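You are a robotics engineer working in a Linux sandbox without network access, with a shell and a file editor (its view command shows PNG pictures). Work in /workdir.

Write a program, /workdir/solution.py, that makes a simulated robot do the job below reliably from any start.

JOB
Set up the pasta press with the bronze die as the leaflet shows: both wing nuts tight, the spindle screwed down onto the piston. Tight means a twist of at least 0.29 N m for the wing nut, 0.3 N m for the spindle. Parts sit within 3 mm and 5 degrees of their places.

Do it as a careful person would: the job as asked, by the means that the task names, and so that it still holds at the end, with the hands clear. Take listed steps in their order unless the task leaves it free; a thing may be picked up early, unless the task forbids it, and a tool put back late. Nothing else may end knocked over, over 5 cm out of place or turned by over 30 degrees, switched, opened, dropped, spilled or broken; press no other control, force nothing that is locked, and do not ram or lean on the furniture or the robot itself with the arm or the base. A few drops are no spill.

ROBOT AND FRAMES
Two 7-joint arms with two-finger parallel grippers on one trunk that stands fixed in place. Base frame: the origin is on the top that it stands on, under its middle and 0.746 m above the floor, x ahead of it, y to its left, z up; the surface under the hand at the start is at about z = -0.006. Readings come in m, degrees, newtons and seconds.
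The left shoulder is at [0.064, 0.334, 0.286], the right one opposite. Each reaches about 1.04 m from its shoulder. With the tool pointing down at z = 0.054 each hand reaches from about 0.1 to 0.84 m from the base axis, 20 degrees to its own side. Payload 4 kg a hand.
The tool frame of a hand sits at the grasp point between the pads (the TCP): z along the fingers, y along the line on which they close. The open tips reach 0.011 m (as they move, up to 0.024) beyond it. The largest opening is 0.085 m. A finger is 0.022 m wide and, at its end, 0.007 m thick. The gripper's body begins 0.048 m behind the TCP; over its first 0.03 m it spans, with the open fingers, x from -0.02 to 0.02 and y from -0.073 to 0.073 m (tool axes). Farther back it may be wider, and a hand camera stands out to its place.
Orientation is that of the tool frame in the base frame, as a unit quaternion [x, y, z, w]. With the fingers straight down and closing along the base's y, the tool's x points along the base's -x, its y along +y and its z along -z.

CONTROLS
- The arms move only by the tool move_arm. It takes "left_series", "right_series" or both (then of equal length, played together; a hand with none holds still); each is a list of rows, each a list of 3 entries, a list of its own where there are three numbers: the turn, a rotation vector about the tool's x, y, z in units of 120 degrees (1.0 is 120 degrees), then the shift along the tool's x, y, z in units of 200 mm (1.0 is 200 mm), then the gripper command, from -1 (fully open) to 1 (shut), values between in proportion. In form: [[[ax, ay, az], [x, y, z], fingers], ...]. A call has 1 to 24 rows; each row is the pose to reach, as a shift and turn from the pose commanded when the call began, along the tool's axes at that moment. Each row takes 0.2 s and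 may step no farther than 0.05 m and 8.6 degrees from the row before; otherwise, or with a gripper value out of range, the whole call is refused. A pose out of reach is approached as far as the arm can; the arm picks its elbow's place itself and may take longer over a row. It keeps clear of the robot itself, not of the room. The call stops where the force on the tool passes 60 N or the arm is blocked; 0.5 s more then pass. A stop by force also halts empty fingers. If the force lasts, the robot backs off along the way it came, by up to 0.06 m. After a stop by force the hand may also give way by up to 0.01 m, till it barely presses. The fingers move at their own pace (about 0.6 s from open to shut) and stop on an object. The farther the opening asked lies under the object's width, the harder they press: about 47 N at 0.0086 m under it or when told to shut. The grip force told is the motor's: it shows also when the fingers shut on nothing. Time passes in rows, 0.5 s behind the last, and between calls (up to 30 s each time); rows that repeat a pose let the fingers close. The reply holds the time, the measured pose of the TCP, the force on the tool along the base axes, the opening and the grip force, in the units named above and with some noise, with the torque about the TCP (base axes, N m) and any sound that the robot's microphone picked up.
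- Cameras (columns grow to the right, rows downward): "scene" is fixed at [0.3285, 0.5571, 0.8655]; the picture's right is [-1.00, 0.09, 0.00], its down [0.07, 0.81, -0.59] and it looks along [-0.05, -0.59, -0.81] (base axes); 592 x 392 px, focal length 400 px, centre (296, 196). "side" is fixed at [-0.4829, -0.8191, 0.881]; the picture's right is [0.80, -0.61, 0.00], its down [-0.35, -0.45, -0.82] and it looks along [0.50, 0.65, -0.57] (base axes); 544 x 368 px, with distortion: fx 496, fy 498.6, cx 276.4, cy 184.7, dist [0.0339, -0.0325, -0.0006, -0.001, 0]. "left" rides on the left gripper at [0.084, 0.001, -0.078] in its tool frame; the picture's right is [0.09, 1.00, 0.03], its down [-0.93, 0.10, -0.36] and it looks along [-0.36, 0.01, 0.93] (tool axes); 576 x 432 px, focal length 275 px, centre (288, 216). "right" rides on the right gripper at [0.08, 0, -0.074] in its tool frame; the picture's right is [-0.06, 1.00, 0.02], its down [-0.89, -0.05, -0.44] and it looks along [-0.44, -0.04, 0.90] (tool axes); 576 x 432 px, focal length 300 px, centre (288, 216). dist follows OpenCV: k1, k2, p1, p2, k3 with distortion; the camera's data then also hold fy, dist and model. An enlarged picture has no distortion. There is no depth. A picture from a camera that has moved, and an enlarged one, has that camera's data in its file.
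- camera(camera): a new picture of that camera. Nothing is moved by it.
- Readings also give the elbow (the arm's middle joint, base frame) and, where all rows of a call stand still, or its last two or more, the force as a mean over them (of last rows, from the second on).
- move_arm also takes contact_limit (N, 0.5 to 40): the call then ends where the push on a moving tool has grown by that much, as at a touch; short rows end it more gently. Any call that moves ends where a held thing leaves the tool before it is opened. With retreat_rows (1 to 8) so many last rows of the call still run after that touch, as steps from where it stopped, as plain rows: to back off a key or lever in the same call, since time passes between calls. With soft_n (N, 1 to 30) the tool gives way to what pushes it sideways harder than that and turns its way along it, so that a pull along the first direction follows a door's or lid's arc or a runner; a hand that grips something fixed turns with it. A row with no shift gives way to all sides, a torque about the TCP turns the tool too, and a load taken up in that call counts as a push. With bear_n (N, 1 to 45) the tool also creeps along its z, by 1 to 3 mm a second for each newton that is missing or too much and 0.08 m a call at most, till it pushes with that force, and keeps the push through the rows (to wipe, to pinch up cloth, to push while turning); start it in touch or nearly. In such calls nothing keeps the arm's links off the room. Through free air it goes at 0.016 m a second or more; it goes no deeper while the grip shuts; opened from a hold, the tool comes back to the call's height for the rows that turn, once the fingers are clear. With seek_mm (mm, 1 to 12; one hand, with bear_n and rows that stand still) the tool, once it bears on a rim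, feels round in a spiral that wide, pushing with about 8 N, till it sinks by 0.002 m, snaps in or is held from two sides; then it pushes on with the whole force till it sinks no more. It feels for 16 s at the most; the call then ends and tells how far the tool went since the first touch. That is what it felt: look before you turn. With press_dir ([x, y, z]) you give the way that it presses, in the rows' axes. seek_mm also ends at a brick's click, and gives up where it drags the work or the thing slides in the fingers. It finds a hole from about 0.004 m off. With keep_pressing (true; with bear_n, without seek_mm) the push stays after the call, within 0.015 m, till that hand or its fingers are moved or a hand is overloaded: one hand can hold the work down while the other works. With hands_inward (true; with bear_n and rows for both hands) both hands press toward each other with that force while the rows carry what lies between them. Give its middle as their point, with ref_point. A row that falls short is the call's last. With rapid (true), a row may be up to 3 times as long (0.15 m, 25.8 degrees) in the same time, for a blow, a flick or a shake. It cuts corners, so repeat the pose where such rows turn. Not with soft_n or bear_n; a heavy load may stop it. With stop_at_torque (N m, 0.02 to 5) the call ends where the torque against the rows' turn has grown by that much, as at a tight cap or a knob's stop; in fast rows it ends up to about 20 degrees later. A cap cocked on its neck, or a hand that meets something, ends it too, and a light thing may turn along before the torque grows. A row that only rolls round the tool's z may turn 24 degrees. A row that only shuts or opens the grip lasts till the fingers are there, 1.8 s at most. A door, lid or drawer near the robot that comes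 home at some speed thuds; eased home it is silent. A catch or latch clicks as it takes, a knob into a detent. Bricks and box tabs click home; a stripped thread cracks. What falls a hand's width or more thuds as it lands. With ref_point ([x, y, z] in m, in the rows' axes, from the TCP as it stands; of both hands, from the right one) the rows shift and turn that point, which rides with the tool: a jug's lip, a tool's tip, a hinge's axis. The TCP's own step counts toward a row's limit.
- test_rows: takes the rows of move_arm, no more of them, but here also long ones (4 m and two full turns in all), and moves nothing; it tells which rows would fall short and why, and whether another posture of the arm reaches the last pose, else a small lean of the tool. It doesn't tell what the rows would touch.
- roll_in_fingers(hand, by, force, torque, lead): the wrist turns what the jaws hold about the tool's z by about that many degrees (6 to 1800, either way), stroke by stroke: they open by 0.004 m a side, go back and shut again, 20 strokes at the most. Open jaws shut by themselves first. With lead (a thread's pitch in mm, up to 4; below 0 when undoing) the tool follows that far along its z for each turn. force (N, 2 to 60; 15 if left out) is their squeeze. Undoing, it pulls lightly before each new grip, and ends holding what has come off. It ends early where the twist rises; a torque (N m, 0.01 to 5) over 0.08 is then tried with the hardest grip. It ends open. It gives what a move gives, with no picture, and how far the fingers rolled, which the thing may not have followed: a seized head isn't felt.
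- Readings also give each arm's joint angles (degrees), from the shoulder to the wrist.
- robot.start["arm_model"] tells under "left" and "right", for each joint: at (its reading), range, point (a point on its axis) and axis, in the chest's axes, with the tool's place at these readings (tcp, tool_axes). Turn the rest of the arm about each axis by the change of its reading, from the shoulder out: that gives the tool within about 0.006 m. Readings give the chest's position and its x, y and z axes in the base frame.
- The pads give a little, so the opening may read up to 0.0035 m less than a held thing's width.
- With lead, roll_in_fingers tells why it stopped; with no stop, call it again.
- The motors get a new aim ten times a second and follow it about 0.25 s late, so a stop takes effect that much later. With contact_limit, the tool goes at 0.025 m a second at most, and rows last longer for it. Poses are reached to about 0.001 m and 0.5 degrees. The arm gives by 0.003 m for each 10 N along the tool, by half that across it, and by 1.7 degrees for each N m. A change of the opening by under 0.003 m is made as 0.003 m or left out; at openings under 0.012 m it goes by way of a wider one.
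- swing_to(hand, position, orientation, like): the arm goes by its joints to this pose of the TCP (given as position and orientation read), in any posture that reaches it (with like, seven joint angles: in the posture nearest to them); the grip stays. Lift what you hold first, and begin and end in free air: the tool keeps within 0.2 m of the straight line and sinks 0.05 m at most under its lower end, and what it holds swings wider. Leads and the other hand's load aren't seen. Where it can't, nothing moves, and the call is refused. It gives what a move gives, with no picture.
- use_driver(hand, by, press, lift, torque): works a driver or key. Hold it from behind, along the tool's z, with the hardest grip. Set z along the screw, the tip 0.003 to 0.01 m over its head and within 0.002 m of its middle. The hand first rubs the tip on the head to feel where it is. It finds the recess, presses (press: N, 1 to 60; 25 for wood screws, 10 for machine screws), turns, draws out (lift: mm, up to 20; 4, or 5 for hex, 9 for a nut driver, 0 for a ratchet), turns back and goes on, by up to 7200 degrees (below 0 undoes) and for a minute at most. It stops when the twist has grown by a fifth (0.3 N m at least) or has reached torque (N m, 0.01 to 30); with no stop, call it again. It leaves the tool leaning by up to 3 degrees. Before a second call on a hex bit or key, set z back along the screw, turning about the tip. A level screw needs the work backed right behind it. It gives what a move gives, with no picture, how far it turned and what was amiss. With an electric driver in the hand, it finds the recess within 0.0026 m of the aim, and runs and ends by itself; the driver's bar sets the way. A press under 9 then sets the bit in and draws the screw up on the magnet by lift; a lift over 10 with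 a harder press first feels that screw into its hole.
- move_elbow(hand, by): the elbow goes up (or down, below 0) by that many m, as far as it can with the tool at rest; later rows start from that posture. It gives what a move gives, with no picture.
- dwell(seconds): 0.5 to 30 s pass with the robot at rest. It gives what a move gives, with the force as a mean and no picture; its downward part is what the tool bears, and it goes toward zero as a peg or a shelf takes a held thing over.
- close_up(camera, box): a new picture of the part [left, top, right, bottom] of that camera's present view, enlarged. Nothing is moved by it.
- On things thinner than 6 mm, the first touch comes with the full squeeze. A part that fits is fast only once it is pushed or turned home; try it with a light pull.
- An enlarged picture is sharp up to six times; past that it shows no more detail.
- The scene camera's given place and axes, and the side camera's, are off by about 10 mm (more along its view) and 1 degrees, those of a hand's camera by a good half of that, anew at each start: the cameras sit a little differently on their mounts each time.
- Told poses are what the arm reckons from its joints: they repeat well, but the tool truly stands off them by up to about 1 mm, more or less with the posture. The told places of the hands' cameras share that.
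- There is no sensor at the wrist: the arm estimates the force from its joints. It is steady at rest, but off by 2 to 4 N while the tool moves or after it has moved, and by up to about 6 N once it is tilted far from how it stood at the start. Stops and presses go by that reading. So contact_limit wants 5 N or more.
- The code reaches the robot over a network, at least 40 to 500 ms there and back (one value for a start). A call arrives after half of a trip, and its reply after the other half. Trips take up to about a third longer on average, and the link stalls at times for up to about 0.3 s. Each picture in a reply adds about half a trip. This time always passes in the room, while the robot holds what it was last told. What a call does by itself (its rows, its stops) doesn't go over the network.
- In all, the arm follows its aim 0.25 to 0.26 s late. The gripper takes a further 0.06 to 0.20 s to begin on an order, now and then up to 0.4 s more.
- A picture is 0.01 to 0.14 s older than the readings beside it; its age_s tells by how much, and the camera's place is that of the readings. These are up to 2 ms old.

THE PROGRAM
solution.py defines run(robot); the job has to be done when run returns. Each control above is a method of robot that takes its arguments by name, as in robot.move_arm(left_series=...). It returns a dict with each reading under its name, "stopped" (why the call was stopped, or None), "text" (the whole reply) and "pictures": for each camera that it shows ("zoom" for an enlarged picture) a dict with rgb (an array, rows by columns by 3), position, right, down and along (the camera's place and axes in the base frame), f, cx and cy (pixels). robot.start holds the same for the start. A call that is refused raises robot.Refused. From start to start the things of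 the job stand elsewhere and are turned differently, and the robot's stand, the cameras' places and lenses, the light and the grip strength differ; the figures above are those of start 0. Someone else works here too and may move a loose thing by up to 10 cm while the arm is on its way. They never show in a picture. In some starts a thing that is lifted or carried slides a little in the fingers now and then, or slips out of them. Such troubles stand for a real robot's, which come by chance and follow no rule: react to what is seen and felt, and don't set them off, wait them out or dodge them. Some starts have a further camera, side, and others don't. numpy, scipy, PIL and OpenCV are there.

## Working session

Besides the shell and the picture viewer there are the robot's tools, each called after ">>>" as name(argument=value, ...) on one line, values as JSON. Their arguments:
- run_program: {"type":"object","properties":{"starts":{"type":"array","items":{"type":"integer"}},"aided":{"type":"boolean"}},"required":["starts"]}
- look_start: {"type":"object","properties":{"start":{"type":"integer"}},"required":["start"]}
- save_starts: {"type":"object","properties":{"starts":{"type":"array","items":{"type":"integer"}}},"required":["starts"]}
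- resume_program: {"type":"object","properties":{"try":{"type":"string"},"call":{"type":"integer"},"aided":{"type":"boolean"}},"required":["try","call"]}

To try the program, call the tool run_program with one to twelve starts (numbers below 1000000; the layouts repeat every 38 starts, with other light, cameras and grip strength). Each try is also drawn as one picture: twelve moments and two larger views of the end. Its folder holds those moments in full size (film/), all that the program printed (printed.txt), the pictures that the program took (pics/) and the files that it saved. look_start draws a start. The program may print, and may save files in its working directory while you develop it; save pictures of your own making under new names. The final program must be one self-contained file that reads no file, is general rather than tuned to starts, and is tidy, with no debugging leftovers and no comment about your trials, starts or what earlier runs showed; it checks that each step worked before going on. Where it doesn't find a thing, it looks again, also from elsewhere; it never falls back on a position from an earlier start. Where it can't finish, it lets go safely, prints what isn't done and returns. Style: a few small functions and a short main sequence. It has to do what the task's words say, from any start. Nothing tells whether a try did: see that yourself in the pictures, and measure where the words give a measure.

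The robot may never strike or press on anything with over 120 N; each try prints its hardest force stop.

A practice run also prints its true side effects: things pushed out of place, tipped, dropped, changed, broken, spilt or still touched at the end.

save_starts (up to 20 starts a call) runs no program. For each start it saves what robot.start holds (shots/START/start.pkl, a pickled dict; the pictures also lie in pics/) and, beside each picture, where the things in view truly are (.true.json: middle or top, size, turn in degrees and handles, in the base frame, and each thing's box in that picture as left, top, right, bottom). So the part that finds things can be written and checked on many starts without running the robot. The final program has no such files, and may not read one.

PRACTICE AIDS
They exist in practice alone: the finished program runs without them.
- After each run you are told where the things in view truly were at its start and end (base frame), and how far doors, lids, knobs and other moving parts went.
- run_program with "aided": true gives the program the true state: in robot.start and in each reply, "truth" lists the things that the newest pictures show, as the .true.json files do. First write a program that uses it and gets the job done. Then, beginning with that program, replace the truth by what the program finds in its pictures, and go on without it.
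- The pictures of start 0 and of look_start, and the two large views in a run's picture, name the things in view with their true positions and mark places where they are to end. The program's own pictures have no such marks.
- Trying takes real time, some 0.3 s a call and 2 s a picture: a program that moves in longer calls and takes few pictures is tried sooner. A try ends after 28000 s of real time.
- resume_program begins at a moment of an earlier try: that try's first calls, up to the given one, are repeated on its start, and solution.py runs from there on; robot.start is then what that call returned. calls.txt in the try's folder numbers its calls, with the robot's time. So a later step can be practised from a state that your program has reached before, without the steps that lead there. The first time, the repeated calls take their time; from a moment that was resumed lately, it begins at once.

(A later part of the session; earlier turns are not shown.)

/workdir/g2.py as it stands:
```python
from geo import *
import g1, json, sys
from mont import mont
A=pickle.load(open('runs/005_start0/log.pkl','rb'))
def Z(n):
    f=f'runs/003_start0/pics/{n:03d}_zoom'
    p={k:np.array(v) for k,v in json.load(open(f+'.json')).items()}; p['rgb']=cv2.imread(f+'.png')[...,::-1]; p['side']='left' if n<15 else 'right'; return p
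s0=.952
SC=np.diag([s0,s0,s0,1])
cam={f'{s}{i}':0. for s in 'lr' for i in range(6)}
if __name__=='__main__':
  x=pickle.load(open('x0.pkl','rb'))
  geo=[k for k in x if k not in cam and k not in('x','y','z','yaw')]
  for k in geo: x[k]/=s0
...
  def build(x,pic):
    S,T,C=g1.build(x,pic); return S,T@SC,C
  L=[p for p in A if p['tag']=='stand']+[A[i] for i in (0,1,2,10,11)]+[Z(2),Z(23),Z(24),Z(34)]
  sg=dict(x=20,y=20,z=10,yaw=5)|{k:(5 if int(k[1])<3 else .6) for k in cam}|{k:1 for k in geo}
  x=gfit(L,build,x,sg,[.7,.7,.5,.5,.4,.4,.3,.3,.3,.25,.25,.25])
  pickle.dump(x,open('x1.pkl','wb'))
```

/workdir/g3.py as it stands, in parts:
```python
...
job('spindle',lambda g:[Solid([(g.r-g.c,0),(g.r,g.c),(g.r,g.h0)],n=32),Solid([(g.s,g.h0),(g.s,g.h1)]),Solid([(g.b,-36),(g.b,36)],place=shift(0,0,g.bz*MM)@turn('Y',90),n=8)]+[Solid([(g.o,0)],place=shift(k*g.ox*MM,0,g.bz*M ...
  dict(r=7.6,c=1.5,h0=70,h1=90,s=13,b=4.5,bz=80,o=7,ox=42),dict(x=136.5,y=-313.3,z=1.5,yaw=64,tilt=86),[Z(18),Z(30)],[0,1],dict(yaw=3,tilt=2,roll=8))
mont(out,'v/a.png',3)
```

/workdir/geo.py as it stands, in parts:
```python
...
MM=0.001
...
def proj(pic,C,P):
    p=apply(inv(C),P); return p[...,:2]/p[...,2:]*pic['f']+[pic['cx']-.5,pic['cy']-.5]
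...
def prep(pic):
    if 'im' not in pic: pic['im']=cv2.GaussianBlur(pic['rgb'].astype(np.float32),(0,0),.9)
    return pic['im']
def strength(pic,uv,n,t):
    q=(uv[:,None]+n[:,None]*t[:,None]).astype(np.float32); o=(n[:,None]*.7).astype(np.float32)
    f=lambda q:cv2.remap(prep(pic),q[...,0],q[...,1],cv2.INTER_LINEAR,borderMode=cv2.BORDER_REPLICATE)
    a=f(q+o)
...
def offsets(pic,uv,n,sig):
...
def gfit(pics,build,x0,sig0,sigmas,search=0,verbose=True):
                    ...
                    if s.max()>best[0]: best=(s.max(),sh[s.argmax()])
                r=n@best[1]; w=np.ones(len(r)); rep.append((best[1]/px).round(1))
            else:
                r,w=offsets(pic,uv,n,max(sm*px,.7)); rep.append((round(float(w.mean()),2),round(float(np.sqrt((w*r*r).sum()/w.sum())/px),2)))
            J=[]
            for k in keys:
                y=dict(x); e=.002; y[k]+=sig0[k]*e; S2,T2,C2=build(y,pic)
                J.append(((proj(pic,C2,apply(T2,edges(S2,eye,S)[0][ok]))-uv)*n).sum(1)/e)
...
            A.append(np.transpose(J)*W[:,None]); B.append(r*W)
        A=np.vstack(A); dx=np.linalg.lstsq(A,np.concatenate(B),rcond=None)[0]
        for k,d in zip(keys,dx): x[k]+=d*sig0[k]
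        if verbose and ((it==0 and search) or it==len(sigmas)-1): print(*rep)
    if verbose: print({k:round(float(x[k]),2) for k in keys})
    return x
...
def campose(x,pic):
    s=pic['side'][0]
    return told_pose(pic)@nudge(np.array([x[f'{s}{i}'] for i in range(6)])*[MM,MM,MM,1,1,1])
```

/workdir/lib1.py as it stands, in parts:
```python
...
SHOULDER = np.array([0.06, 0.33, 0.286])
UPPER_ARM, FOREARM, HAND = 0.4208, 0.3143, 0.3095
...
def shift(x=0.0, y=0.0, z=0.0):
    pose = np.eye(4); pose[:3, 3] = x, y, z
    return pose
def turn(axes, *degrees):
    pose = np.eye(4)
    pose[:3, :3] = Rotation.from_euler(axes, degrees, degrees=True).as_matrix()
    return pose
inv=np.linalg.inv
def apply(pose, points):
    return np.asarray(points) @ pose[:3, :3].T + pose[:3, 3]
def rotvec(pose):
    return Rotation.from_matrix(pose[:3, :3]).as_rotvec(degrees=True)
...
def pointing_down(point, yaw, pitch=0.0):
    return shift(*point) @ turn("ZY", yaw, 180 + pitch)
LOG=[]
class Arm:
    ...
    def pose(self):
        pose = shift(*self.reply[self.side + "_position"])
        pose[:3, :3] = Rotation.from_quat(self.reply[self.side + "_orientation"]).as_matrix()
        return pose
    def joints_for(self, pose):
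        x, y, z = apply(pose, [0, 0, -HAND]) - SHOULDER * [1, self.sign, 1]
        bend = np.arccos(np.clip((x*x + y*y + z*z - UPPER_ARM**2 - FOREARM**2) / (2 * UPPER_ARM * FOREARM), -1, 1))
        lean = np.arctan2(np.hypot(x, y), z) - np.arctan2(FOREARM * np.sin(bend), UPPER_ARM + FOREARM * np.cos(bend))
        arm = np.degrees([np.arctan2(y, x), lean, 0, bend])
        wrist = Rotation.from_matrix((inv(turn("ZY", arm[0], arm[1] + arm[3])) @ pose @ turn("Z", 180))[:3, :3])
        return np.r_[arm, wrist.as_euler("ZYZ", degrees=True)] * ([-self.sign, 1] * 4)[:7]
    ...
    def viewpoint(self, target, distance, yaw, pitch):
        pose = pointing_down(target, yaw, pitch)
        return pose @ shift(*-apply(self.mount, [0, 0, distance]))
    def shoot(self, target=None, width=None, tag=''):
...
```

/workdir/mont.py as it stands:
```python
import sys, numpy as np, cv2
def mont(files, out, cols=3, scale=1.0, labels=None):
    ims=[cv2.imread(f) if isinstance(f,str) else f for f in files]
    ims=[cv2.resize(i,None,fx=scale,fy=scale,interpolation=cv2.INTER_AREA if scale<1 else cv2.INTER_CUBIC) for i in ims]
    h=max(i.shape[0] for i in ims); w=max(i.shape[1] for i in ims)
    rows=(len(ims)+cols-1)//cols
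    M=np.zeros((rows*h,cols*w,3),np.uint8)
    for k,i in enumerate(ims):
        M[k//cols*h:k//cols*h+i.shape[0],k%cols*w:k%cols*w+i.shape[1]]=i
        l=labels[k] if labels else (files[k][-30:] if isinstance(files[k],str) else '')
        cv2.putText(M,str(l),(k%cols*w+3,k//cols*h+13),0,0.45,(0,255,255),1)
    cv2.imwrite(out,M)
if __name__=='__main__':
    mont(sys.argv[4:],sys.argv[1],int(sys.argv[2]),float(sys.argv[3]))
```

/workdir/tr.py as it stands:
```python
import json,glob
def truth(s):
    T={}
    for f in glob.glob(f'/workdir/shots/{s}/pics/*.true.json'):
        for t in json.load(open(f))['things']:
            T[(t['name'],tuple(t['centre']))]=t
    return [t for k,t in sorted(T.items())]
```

View /workdir/v/a.png

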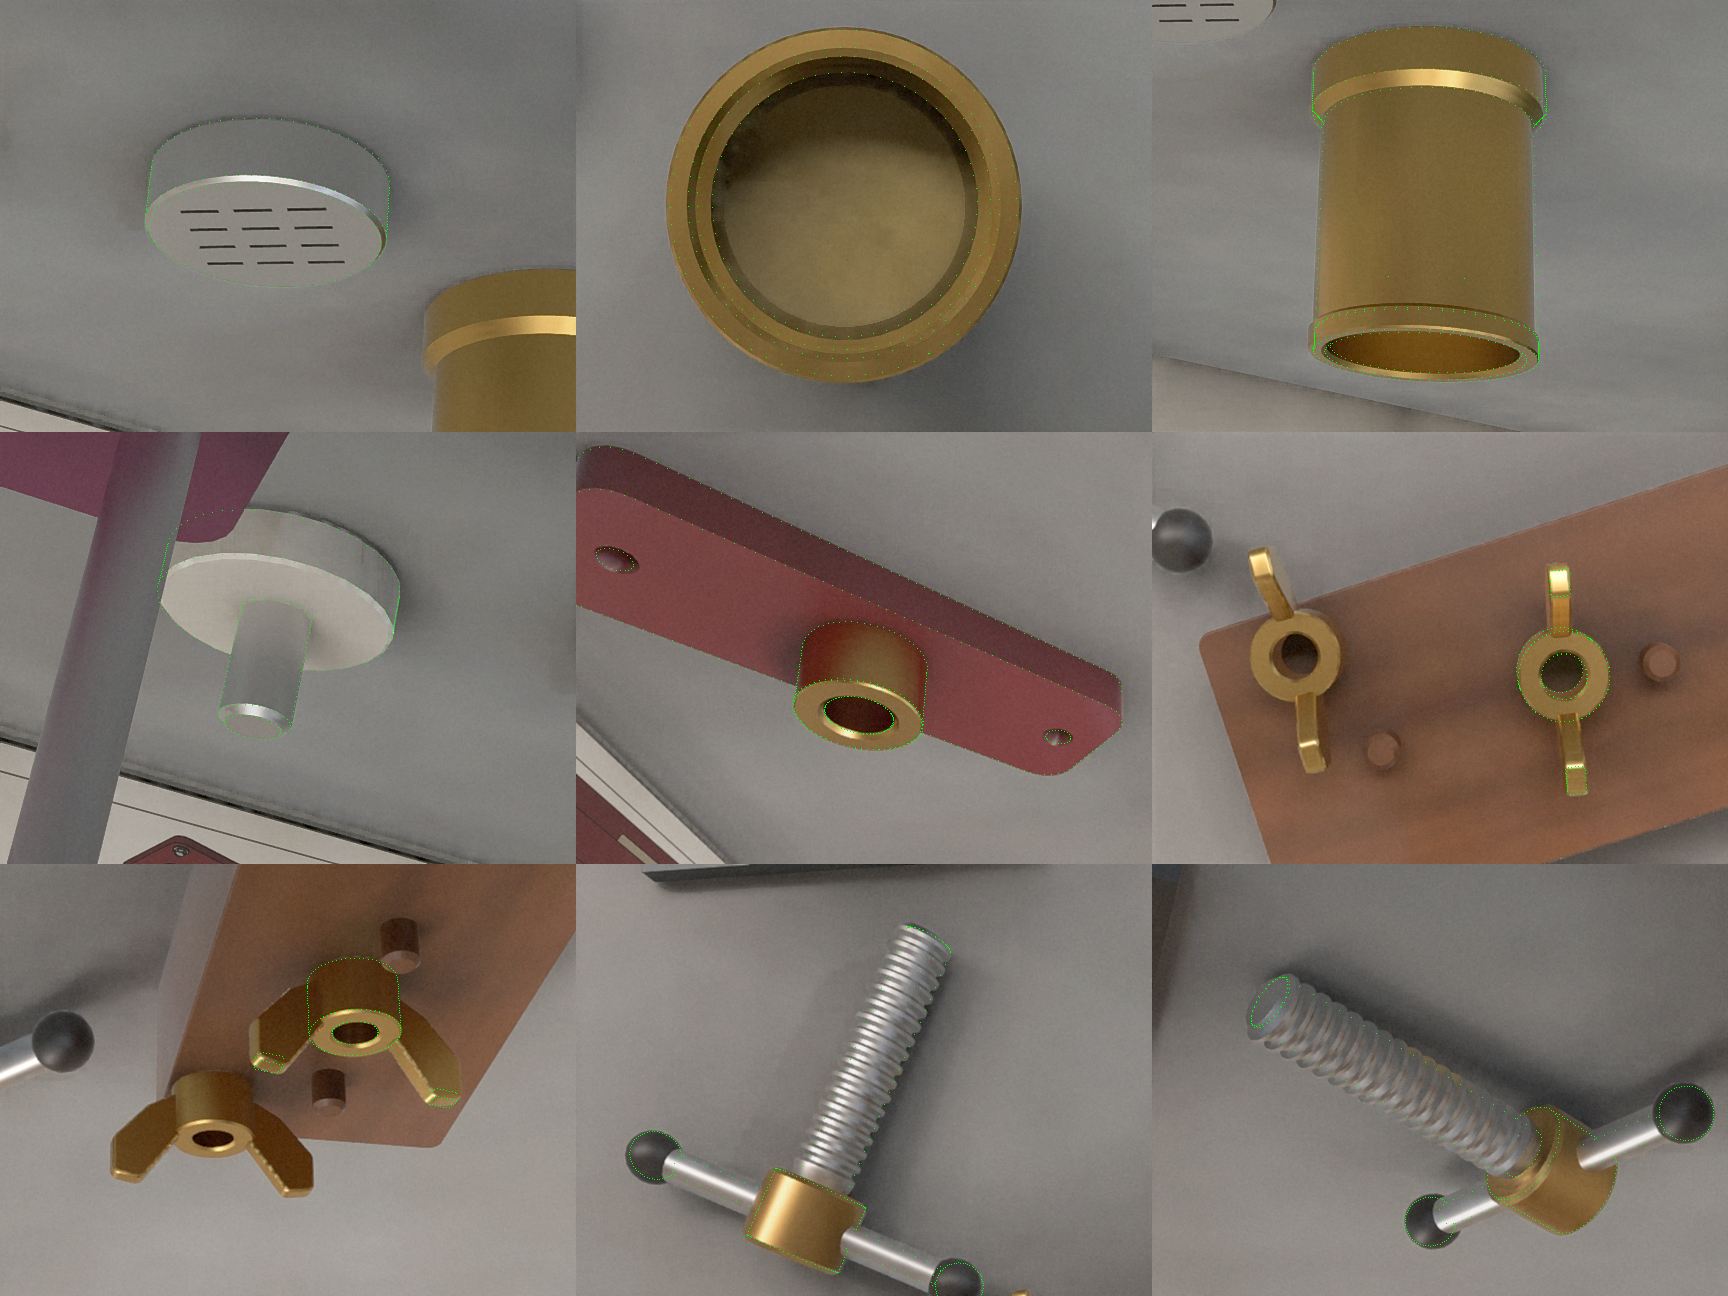

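```bash
cd /workdir; python3 - <<'E'
import re
s=open('geo.py').read()
s=s.replace("np.log(pic['rgb'].astype(np.float32)+25)","pic['rgb'].astype(np.float32)")
s=s.replace("    return np.linalg.norm(f(q+o)-f(q-o),axis=-1)","    a=f(q+o)\n    return np.linalg.norm(a-f(q-o),axis=-1)/(a.mean((1,2))[:,None]+40)")
s=s.replace("W=np.sqrt(w)/px/max(sm,.5)/2","W=np.sqrt(w)/np.hypot(px*max(sm,.3),.7)/2")
open('geo.py','w').write(s)
s=open('g3.py').read()
for k in (',A[0]',',A[2]',',A[10]',',A[11]',',A[12]'): s=s.replace(k,'')
s=s.replace("dict(x=139,y=-315.5,","dict(x=136.5,y=-313.3,")
open('g3.py','w').write(s)
s=open('g2.py').read()
s=s.replace("  def build(x,pic):","  x|=dict(h1=25.5,hc=1.5,h2=27,rr=4,rc=1.5,rt=3)\n  def build(x,pic):")
open('g2.py','w').write(s)
E
python3 g2.py | tail -1; python3 g3.py
```

```text
{'x': 253.19, 'y': 61.48, 'z': -5.77, 'yaw': 84.19, 'br': 10.24, 'bh': 6.72, 'ba': 84.0, 'bb': 48.01, 'tr': 8.35, 't0': 43.9, 't1': 55.81, 'ta': 70.17, 'tb': 38.16, 'h0': 20.84, 'hz': 50.78, 'h1': 25.64, 'hc': 1.69, 'h2': 26.44, 'rr': 3.91, 'rz': 153.37, 'rc': 1.78, 'rt': 3.04, 'rx': 56.12, 'wr': 6.96, 'wx': 72.15, 'wy': 36.08, 'l0': 4.12, 'l1': 0.06, 'l2': -2.14, 'l3': -0.22, 'l4': 0.11, 'l5': 0.19, 'r0': 0.97, 'r1': -3.09, 'r2': -3.13, 'r3': 0.22, 'r4': 0.1, 'r5': 0.19}
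steel
(0.7, 0.17) (0.63, 0.12) (0.43, 0.3) (0.61, 0.33) (0.53, 0.3)
{'z': -5.59, 'x': 376.48, 'y': 222.22, 'r': 24.97, 'h': 13.58, 'c': 0.87}
barrel
(0.72, 0.11) (0.66, 0.14) (0.7, 0.39)
{'z': -5.36, 'x': 405.39, 'y': 305.64, 'r0_': 30.03, 'h0': 11.54, 'r1_': 26.98, 'h1': 14.67, 'h2': 70.05, 'r2_': 27.84, 'h': 75.75, 'b': 23.36, 'd': 50.93, 'c': 1.25, 'b1': 24.68}
piston
(0.65, 0.13) (0.59, 0.15) (0.7, 0.25) (0.71, 0.29) (0.72, 0.25) (0.72, 0.24)
{'z': -4.6, 'x': 390.82, 'y': 140.81, 'r': 23.03, 'h': 9.8, 'c': -0.01, 's': 6.92, 't': 34.6, 'e': 1.55}
yoke
(0.76, 0.16) (0.78, 0.23) (0.82, 0.17) (0.69, 0.31)
{'yaw': -51.99, 'z': -6.02, 'x': 379.56, 'y': -105.64, 'r': 9.31, 'h': 11.89, 'a': 68.18, 'b': 22.02, 's': 14.9, 't': 29.13, 'e': -0.25, 'i': 8.0, 'c': 0.19, 'o': 4.27, 'ox': 56.16}
nut
(0.73, 0.16) (0.72, 0.13)
{'yaw': 2.13, 'z': 26.49, 'x': 248.36, 'y': -236.6, 'r': 8.47, 'h': 11.05, 'c': 0.01, 'i': 4.31, 'd': 0.04, 'w0': 21.23, 'w1': 21.92, 'wa': 1.9, 'wb': 1.15, 'wx': 17.77}
spindle
(0.66, 0.14) (0.62, 0.13)
{'yaw': 64.14, 'tilt': 85.13, 'roll': 0.13, 'z': 0.05, 'x': 134.87, 'y': -313.89, 'r': 7.42, 'c': 2.15, 'h0': 69.78, 'h1': 88.31, 's': 12.92, 'b': 4.56, 'bz': 79.62, 'o': 6.79, 'ox': 42.15}
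```

```bash
cd /workdir
cat lib1.py > solution.py; cat >> solution.py <<'E'
def fk(a,q):
    q=q*([-a.sign,1]*4)[:7]
    return shift(*SHOULDER*[1,a.sign,1])@turn('ZY',*q[:2])@shift(z=UPPER_ARM)@turn('ZY',*q[2:4])@shift(z=FOREARM)@turn('ZYZ',q[4],q[5],q[6]+180)@shift(z=HAND)
def follow(a,poses,**kw):
    for i in range(0,len(poses),24):
        rel=[inv(a.aim)@p for p in poses[i:i+24]]
        a.reply=a.robot.move_arm(**{a.side+'_series':[[(rotvec(p)/120).tolist(),(p[:3,3]/.2).tolist(),a.fingers] for p in rel]},**kw)
        a.aim=poses[i:i+24][-1]
        if a.reply['stopped']: break
    e=inv(a.aim)@a.pose
    print(a.side,a.reply['time'],(e[:3,3]*1000).round(1),rotvec(e).round(2),a.joints_for(a.aim).round(),np.round(a.reply[a.side+'_joint angles']),a.reply[a.side+'_gripper_width'],a.reply[a.side+'_wrist_force'],a.reply['stopped'])
def travel(a,pose):
    q0,q1=a.joints_for(a.aim),a.joints_for(pose)
    n=int(np.abs(q1-q0)@[1.5,1.5,1,1.5,1,1,1]/8)+1
    follow(a,[fk(a,q0+(q1-q0)*k/n) for k in range(1,n+1)])
def run(robot):
    L,R=arms=[Arm(robot,'left'),Arm(robot,'right')]
    for a in arms: a.aim=a.pose
    park=lambda a:travel(a,pointing_down([0.36,0.40*a.sign,0.36],45*a.sign))
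    park(R); park(L)
    for a in arms:
        for x,y,yaw,pitch in [(0.25,0.40,35,25),(0.40,0.12,0,10),(0.16,0.12,0,25)]:
            travel(a,a.viewpoint([x,y*a.sign,0],0.48,yaw*a.sign,pitch))
        for yaw in (90,180,270,0):
            travel(a,pointing_down([.253,.06,.26],yaw*a.sign))
        park(a)
    travel(L,pointing_down([.33,.22,.22],0))
    P=np.array([.33,.22,.3])
    travel(R,R.viewpoint(P,.45,90,-62)); R.shoot(P,.42)
    travel(L,pointing_down([.33,.22,.22],90))
    for g in (-1,-.5,0,.5,1):
        L.fingers=g; follow(L,[L.aim]*3); R.shoot(P-[0,0,.05],.2); LOG[-1]['other']=L.pose; LOG[-1]['w']=L.reply['left_gripper_width']
    LOG[0]['other']=pointing_down([.33,.22,.22],0)
    park(R)
    travel(L,pointing_down([.33,.42,.2],90)); travel(L,pointing_down([.33,.42,.03],90))
    for g in (1,.6,0,-.4,-1):
        L.fingers=g; follow(L,[L.aim]*3)
        T=L.aim
        follow(L,[shift(z=-.0013*k)@T for k in range(1,25)],contact_limit=8); print(L.pose[2,3]); 
        L.aim=L.pose; follow(L,[L.aim]*3); print(L.pose[2,3]); follow(L,[T]*2)
        L.aim=L.pose
    print(L.reply['text'])
    travel(L,pointing_down([.33,.42,.2],90))
    pickle.dump(LOG,open('log.pkl','wb'))
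E
```

```text
(no output)
```

>>> run_program(starts=[0])

```text
start 0: the program ran to its end; ended at 176 s after 63 calls; force stops 0; side effects: none; picture: runs/006_start0/film.png
truly, at the start (base frame, m): bronze die middle [0.089, 0.075, 0.001], turned 174.0 degrees; loaded barrel middle [0.406, 0.305, 0.03], turned 147.0 degrees; piston middle [0.391, 0.14, 0.011], turned 81.0 degrees; yoke middle [0.38, -0.106, 0.008], turned -52.0 degrees; wing nut middle [0.248, -0.236, 0.037], turned -178.0 degrees; wing nut middle [0.243, -0.284, 0.037], turned 12.0 degrees; spindle middle [0.173, -0.332, 0.004], turned 64.0 degrees; flour bag middle [0.552, -0.428, 0.093]; leaflet middle [0.588, 0.045, 0.12], turned -100.0 degrees; flour bag middle [0.565, -0.576, 0.093]; parts block middle [0.245, -0.209, 0.014], turned -75.0 degrees; steel ribbon die middle [0.377, 0.222, 0.001], turned -55.0 degrees
truly, at the end (base frame, m): bronze die middle [0.089, 0.075, 0.001], turned 174.0 degrees; loaded barrel middle [0.406, 0.305, 0.03], turned 147.0 degrees; piston middle [0.391, 0.14, 0.011], turned 81.0 degrees; yoke middle [0.38, -0.106, 0.008], turned -52.0 degrees; wing nut middle [0.248, -0.236, 0.037], turned -178.0 degrees; wing nut middle [0.243, -0.284, 0.037], turned 12.0 degrees; spindle middle [0.173, -0.332, 0.004], turned 64.0 degrees; steel ribbon die middle [0.377, 0.222, 0.001], turned -55.0 degrees; flour bag middle [0.552, -0.428, 0.093]; flour bag middle [0.565, -0.576, 0.093]; parts block middle [0.245, -0.209, 0.014], turned -75.0 degrees
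  0.] [ -19.   31.   -0.  137.    1.   12. -110.] [-14.  31.   7. 137. -16.  13. 126.] 0.0599 [0.3, -1.0, -2.5] None
left 159.8 [  0.5  -0.3 -14.7] [ 0.08 -0.08  0.  ] [ -19.   37.   -0.  137.    3.    6. -111.] [-16.  34.   4. 137. -17.   9. 126.] 0.0599 [0.7, -1.0, 2.1] stopped in row 15 (left hand): the force on the tool changed by as much as was asked; the commanded pose now lies on the row's line, as far along as the tool got
0.0127
left 161.2 [-0.1 -0.1 -0.1] [-0. -0. -0.] [ -19.   34.   -0.  137.    1.    9. -110.] [-16.  34.   4. 137. -17.   9. 126.] 0.0599 [0.7, -0.9, 2.0] None
0.0128
left 162.5 [-0.2  0.1  0.2] [ 0.08 -0.08  0.  ] [ -19.   31.   -0.  137.    1.   12. -110.] [-14.  31.   6. 137. -16.  13. 125.] 0.0599 [0.4, -0.1, -2.8] None
left 164.4 [-0.  -0.   0.2] [-0.08  0.08 -0.  ] [ -19.   31.   -0.  137.    1.   12. -109.] [-14.  31.   6. 137. -16.  13. 125.] 0.0848 [0.7, -0.1, -2.7] None
left 169.6 [-0.6 -0.2 -7.1] [-0. -0. -0.] [ -19.   37.   -0.  137.    2.    5. -111.] [-17.  36.   3. 137. -16.   7. 125.] 0.0848 [-0.8, 0.6, 0.6] stopped in row 22 (left hand): the force on the tool changed by as much as was asked; the commanded pose now lies on the row's line, as far along as the tool got
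0.0049
left 171.1 [ 0.1 -0.1  0. ] [-0. -0. -0.] [ -19.   36.   -0.  137.    2.    7. -110.] [-17.  36.   3. 137. -16.   7. 125.] 0.0848 [-0.8, 0.6, 0.7] None
0.0049
left 172.3 [0.9 0.  0.1] [-0. -0. -0.] [ -19.   31.   -0.  137.    1.   12. -109.] [-14.  31.   6. 137. -15.  13. 124.] 0.0848 [1.0, 1.5, -2.8] None
time: 172.3
left_position: [0.3281, 0.4191, 0.0289]
left_orientation: [0.709, -0.705, 0.001, 0.002]
left_wrist_force: [1.0, 1.5, -2.8]
left_torque: [-0.34, 0.01, -0.07]
left_gripper_width: 0.0848
left_grasp_force: 0.1
left_joint angles: [-14.4, 31.1, 5.9, 136.9, -15.1, 12.8, 124.0]
left_elbow: [0.2698, 0.389, 0.6458]
right_position: [0.36, -0.4002, 0.3603]
right_orientation: [0.383, 0.924, 0.0, -0.001]
right_wrist_force: [0.1, 0.1, 0.7]
right_torque: [-0.05, 0.16, -0.16]
right_gripper_width: 0.0853
right_grasp_force: 0.1
right_joint angles: [-90.4, 13.1, -91.2, 95.7, 13.0, 84.7, 132.9]
right_elbow: [0.0479, -0.4189, 0.6972]
left joints allow a turn about the tool's z of: [140.0, -360.0]
chest position: [-0.0, -0.0001, 0.2857]
chest axes: [[1.0, 0.0, 0.0], [0.0, 1.0, 0.0], [0.0, 0.0, 1.0]]
left 175.8 [-0.7  0.5 -0.4] [0.16 0.32 0.08] [ -18.    5.   -0.  123.   -0.   52. -108.] [ -6.   5.  14. 124.  -2.  52. 111.] 0.0848 [-0.1, -1.1, -1.6] None
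```

```bash
cd /workdir; head -44 runs/006_start0/printed.txt | sed 's/  */ /g; s/\. / /g; s/stopped in.*/STOP/; s/None//' ; python3 -c "
from mont import *
from geo import *
L=pickle.load(open('runs/006_start0/log.pkl','rb')); X=pickle.load(open('x1.pkl','rb'))
out=[]
for i in (0,1,5):
    p=L[i]; im=(255*(p['rgb'][...,::-1]/255.)**.6).astype(np.uint8).copy(); C=campose(X,p)
    for a in range(-120,121,20):
        for z in range(-220,41,20):
            u,v=proj(p,C,apply(p['other'],np.array([a,0,z] if i==0 else [0,a,z])*MM)); cv2.circle(im,(int(u),int(v)),1,(0,0,255) if a==0 or z==0 else (0,255,255) if a%100==0 or z%100==0 else (0,255,0),-1)
    out.append(im[::-1,::-1].copy())
mont(out,'v/a.png',3)"
```

```text
right 3.1 [0.1 0.3 0.2] [-0.11 0.04 -0.23] [ -13 -1 0 97 0 83 -148.] [-88 20 -97 96 19 87 124.] 0.0853 [0.5, -0.1, 0.1] 
left 7.6 [-0.1 0.4 -0.4] [-0.11 -0.04 -0.03] [ -13 -1 -0 97 -0 83 -148.] [ 12 -1 25 98 1 83 148.] 0.0853 [1.2, -1.3, 0.0] 
left 11.2 [ 0.3 0.2 -0.3] [ 0.04 0.07 -0.3 ] [ -27 13 -0 85 4 107 -171.] [-15 13 15 86 -5 107 175.] 0.0853 [-0.2, -1.8, -2.9] 
left 15.6 [ 0.3 -0.7 0.2] [-0.01 0.1 0.11] [ 30 16 -0 76 5 97 -149.] [ 23 16 -10 76 -3 97 147.] 0.0853 [-0.7, 1.0, -1.2] 
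left 18.1 [ 0.4 0.6 -0.7] [-0.09 0.07 -0.14] [ 35 9 -0 90 14 101 -144.] [ 26 9 -10 90 -13 101 143.] 0.0853 [0.3, -0.5, -2.2] 
left 25.5 [-0.4 -0.3 0.4] [ 0.08 -0.08 0 ] [ 54 7 -0 109 -0 65 -36.] [ 46 7 -10 109 1 65 34.] 0.0853 [0.7, 0.9, -0.6] 
left 28.7 [ 0 -0.4 0 ] [-0.11 -0.11 -0.11] [ 54 7 -0 109 0 65 54.] [ 51 7 -3 109 0 65 -55.] 0.0853 [0.4, 1.7, -1.9] 
left 32.2 [ 0.3 -0.3 -0.1] [-0 -0.16 -0 ] [ 54 7 -0 109 -0 65 144.] [ 56 6 2 109 -0 65 -144.] 0.0853 [-0.2, -1.3, -1.2] 
left 40.7 [ 0 -0 0.1] [0.23 0 0.11] [ 54 7 -0 109 -0 65 -126.] [ 37 7 -19 108 2 64 123.] 0.0853 [0.5, -0.1, -1.9] 
left 46.0 [-0.2 0.5 -0.4] [ 0.02 0.26 -0.18] [ -13 -1 -0 97 -0 83 -148.] [ -1 -1 12 98 0 84 148.] 0.0853 [0.3, -2.3, 0.0] 
right 49.1 [ 0.1 -0.8 -0.2] [-0.15 -0.02 0.13] [ -24 7 0 91 5 106 -168.] [-80 31 -91 90 12 108 131.] 0.0853 [0.4, -0.4, 2.3] 
right 53.8 [ 0.1 -0.2 0 ] [0 0.21 0 ] [ 35 11 0 82 6 94 -145.] [-13 29 -80 81 20 98 115.] 0.0853 [0.5, -1.9, 1.0] 
right 56.3 [ 0.3 -0.3 -0.7] [-0.09 -0.18 -0.14] [ 41 5 0 94 16 100 -138.] [-20 25 -89 92 2 96 109.] 0.0853 [1.2, 1.1, 0.5] 
right 63.6 [ 0.3 -0.4 0.1] [ 0.32 0 -0.32] [ 64 20 0 91 0 69 -26.] [ 34 26 -43 90 18 72 10.] 0.0853 [1.5, -0.2, 2.2] 
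right 66.9 [-0.5 0.9 -0.7] [ 0.34 -0.11 0.11] [64 20 0 91 0 69 64.] [ 48 21 -22 91 8 69 -71.] 0.0853 [0.5, -0.3, 0.1] 
right 70.1 [ 0.3 -0 0.1] [-0.08 -0.08 0.32] [ 64 20 0 91 0 69 154.] [ 62 20 -2 91 1 69 -154.] 0.0853 [-1.0, -0.7, 1.5] 
right 78.7 [-0.1 -0.4 -0.1] [-0.34 0.23 -0.23] [ 64 20 0 91 0 69 -116.] [ 23 34 -66 90 32 77 87.] 0.0853 [0.5, -0.9, 0.2] 
right 85.6 [-0.3 -0.1 0 ] [-0.17 0.19 0.03] [ -13 -1 0 97 0 83 -148.] [-90 14 -92 96 14 85 132.] 0.0853 [-0.6, -0.9, 0.7] 
left 89.8 [ 0.2 0 -0.5] [-0.23 0.11 0.23] [ 22 4 -0 120 -0 56 -158.] [ 16 4 -6 119 1 56 157.] 0.0853 [0.7, -0.8, -1.6] 
right 99.4 [ 0.1 0.2 -0.5] [0.03 0.24 0.36] [-15 4 0 128 59 82 46.] [-65 8 -54 127 -56 75 -51.] 0.0853 [1.0, -0.1, 2.4] 
left 103.1 [-0.4 0.3 -0.3] [-0.08 -0.24 0 ] [ 22 4 -0 120 -0 56 -68.] [ 20 4 -2 120 0 56 68.] 0.0853 [-0.4, -1.3, -1.1] 
left 104.5 [-0.5 0.3 -0.3] [-0.08 -0.24 0.16] [ 22 4 -0 120 -0 56 -68.] [ 20 4 -2 120 0 56 68.] 0.0853 [-0.4, -1.4, -1.1] 
left 106.9 [-0.5 0.3 -0.3] [-0.08 -0.24 0.16] [ 22 4 -0 120 -0 56 -68.] [ 20 4 -2 120 0 56 68.] 0.0645 [-0.2, -1.4, -1.0] 
left 109.3 [-0.5 0.3 -0.3] [-0.08 -0.24 0.16] [ 22 4 -0 120 -0 56 -68.] [ 20 4 -2 120 0 56 68.] 0.0424 [-0.5, -1.4, -0.9] 
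left 111.4 [-0.5 0.3 -0.3] [-0.08 -0.24 0.16] [ 22 4 -0 120 -0 56 -68.] [ 20 4 -2 120 0 56 68.] 0.0213 [-0.4, -1.4, -1.3] 
left 113.6 [-0.5 0.3 -0.3] [-0.08 -0.24 0.16] [ 22 4 -0 120 -0 56 -68.] [ 20 4 -2 120 0 56 68.] 0.0 [-0.3, -1.4, -1.0] 
right 123.7 [-0.1 -0.1 -0.3] [0.04 0.11 0.13] [ -13 -1 0 97 0 83 -148.] [-90 13 -91 96 13 85 133.] 0.0853 [0.1, -0.4, 1.6] 
left 127.6 [-0.1 0.5 -0.4] [-0.08 -0.08 0.16] [ -18 5 -0 123 -0 52 -108.] [ 2 5 22 124 -2 52 112.] 0.0 [0.6, -1.7, -0.7] 
left 131.1 [-0 1 -0.3] [-0.16 -0.16 0.16] [ -18 31 -0 137 -0 12 -108.] [-12 31 8 137 -18 13 127.] 0.0 [1.7, -1.2, 0.0] 
left 132.5 [-0.1 0.7 -0.7] [-0.08 -0.24 0.16] [ -18 31 -0 137 -0 12 -108.] [-12 31 8 137 -18 13 127.] 0.0 [1.7, -1.1, -0.1] 
left 136.1 [ -0.4 -0.3 -18.9] [-0.08 -0.24 0.16] [ -18 37 -0 137 -0 6 -108.] [-14 33 6 137 -18 10 127.] 0.0 [0.1, 0.0, -0.7] STOP
0.0177
left 137.5 [0 0.1 0 ] [ 0 -0 -0.] [ -18 33 -0 137 -2 10 -107.] [-14 33 6 137 -18 10 127.] 0.0 [0.1, -0.1, -0.9] 
0.0177
left 138.8 [0.4 0.7 0.5] [-0.08 0.24 -0.32] [ -18 31 -0 137 -0 12 -108.] [-14 31 7 137 -18 13 126.] 0.0 [0.1, -0.3, -2.6] 
left 140.5 [ 0.1 0.2 -0.9] [-0.08 0.08 -0 ] [ -19 31 -0 137 1 12 -109.] [-13 31 7 137 -17 14 126.] 0.0167 [0.3, 0.6, -2.9] 
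left 143.6 [ -0.3 -0.2 -19.7] [-0 -0 -0.] [ -19 37 -0 137 2 6 -110.] [-15 33 6 137 -18 11 127.] 0.0167 [-0.1, -0.1, 0.9] STOP
0.018
left 145.1 [0.1 0 0 ] [-0 -0 -0.] [ -19 33 -0 137 1 10 -110.] [-15 33 6 137 -18 11 127.] 0.0167 [-0.2, -0.1, 0.7] 
0.018
left 146.4 [-0.2 0.5 -0.1] [-0 -0 -0.] [ -19 31 -0 137 1 12 -109.] [-14 31 7 137 -17 13 126.] 0.0167 [0.5, 0.6, -4.3] 
left 148.3 [ 0 -0.1 0.1] [-0.08 0.08 -0 ] [ -19 31 -0 137 1 12 -109.] [-14 31 7 137 -17 13 126.] 0.0429 [0.5, 0.5, -4.4] 
left 151.6 [ 0.1 -1 -17.4] [-0 -0 -0.] [ -19 37 -0 137 2 6 -110.] [-15 34 5 137 -18 10 126.] 0.0429 [0.9, -1.0, -0.1] STOP
0.0158
```

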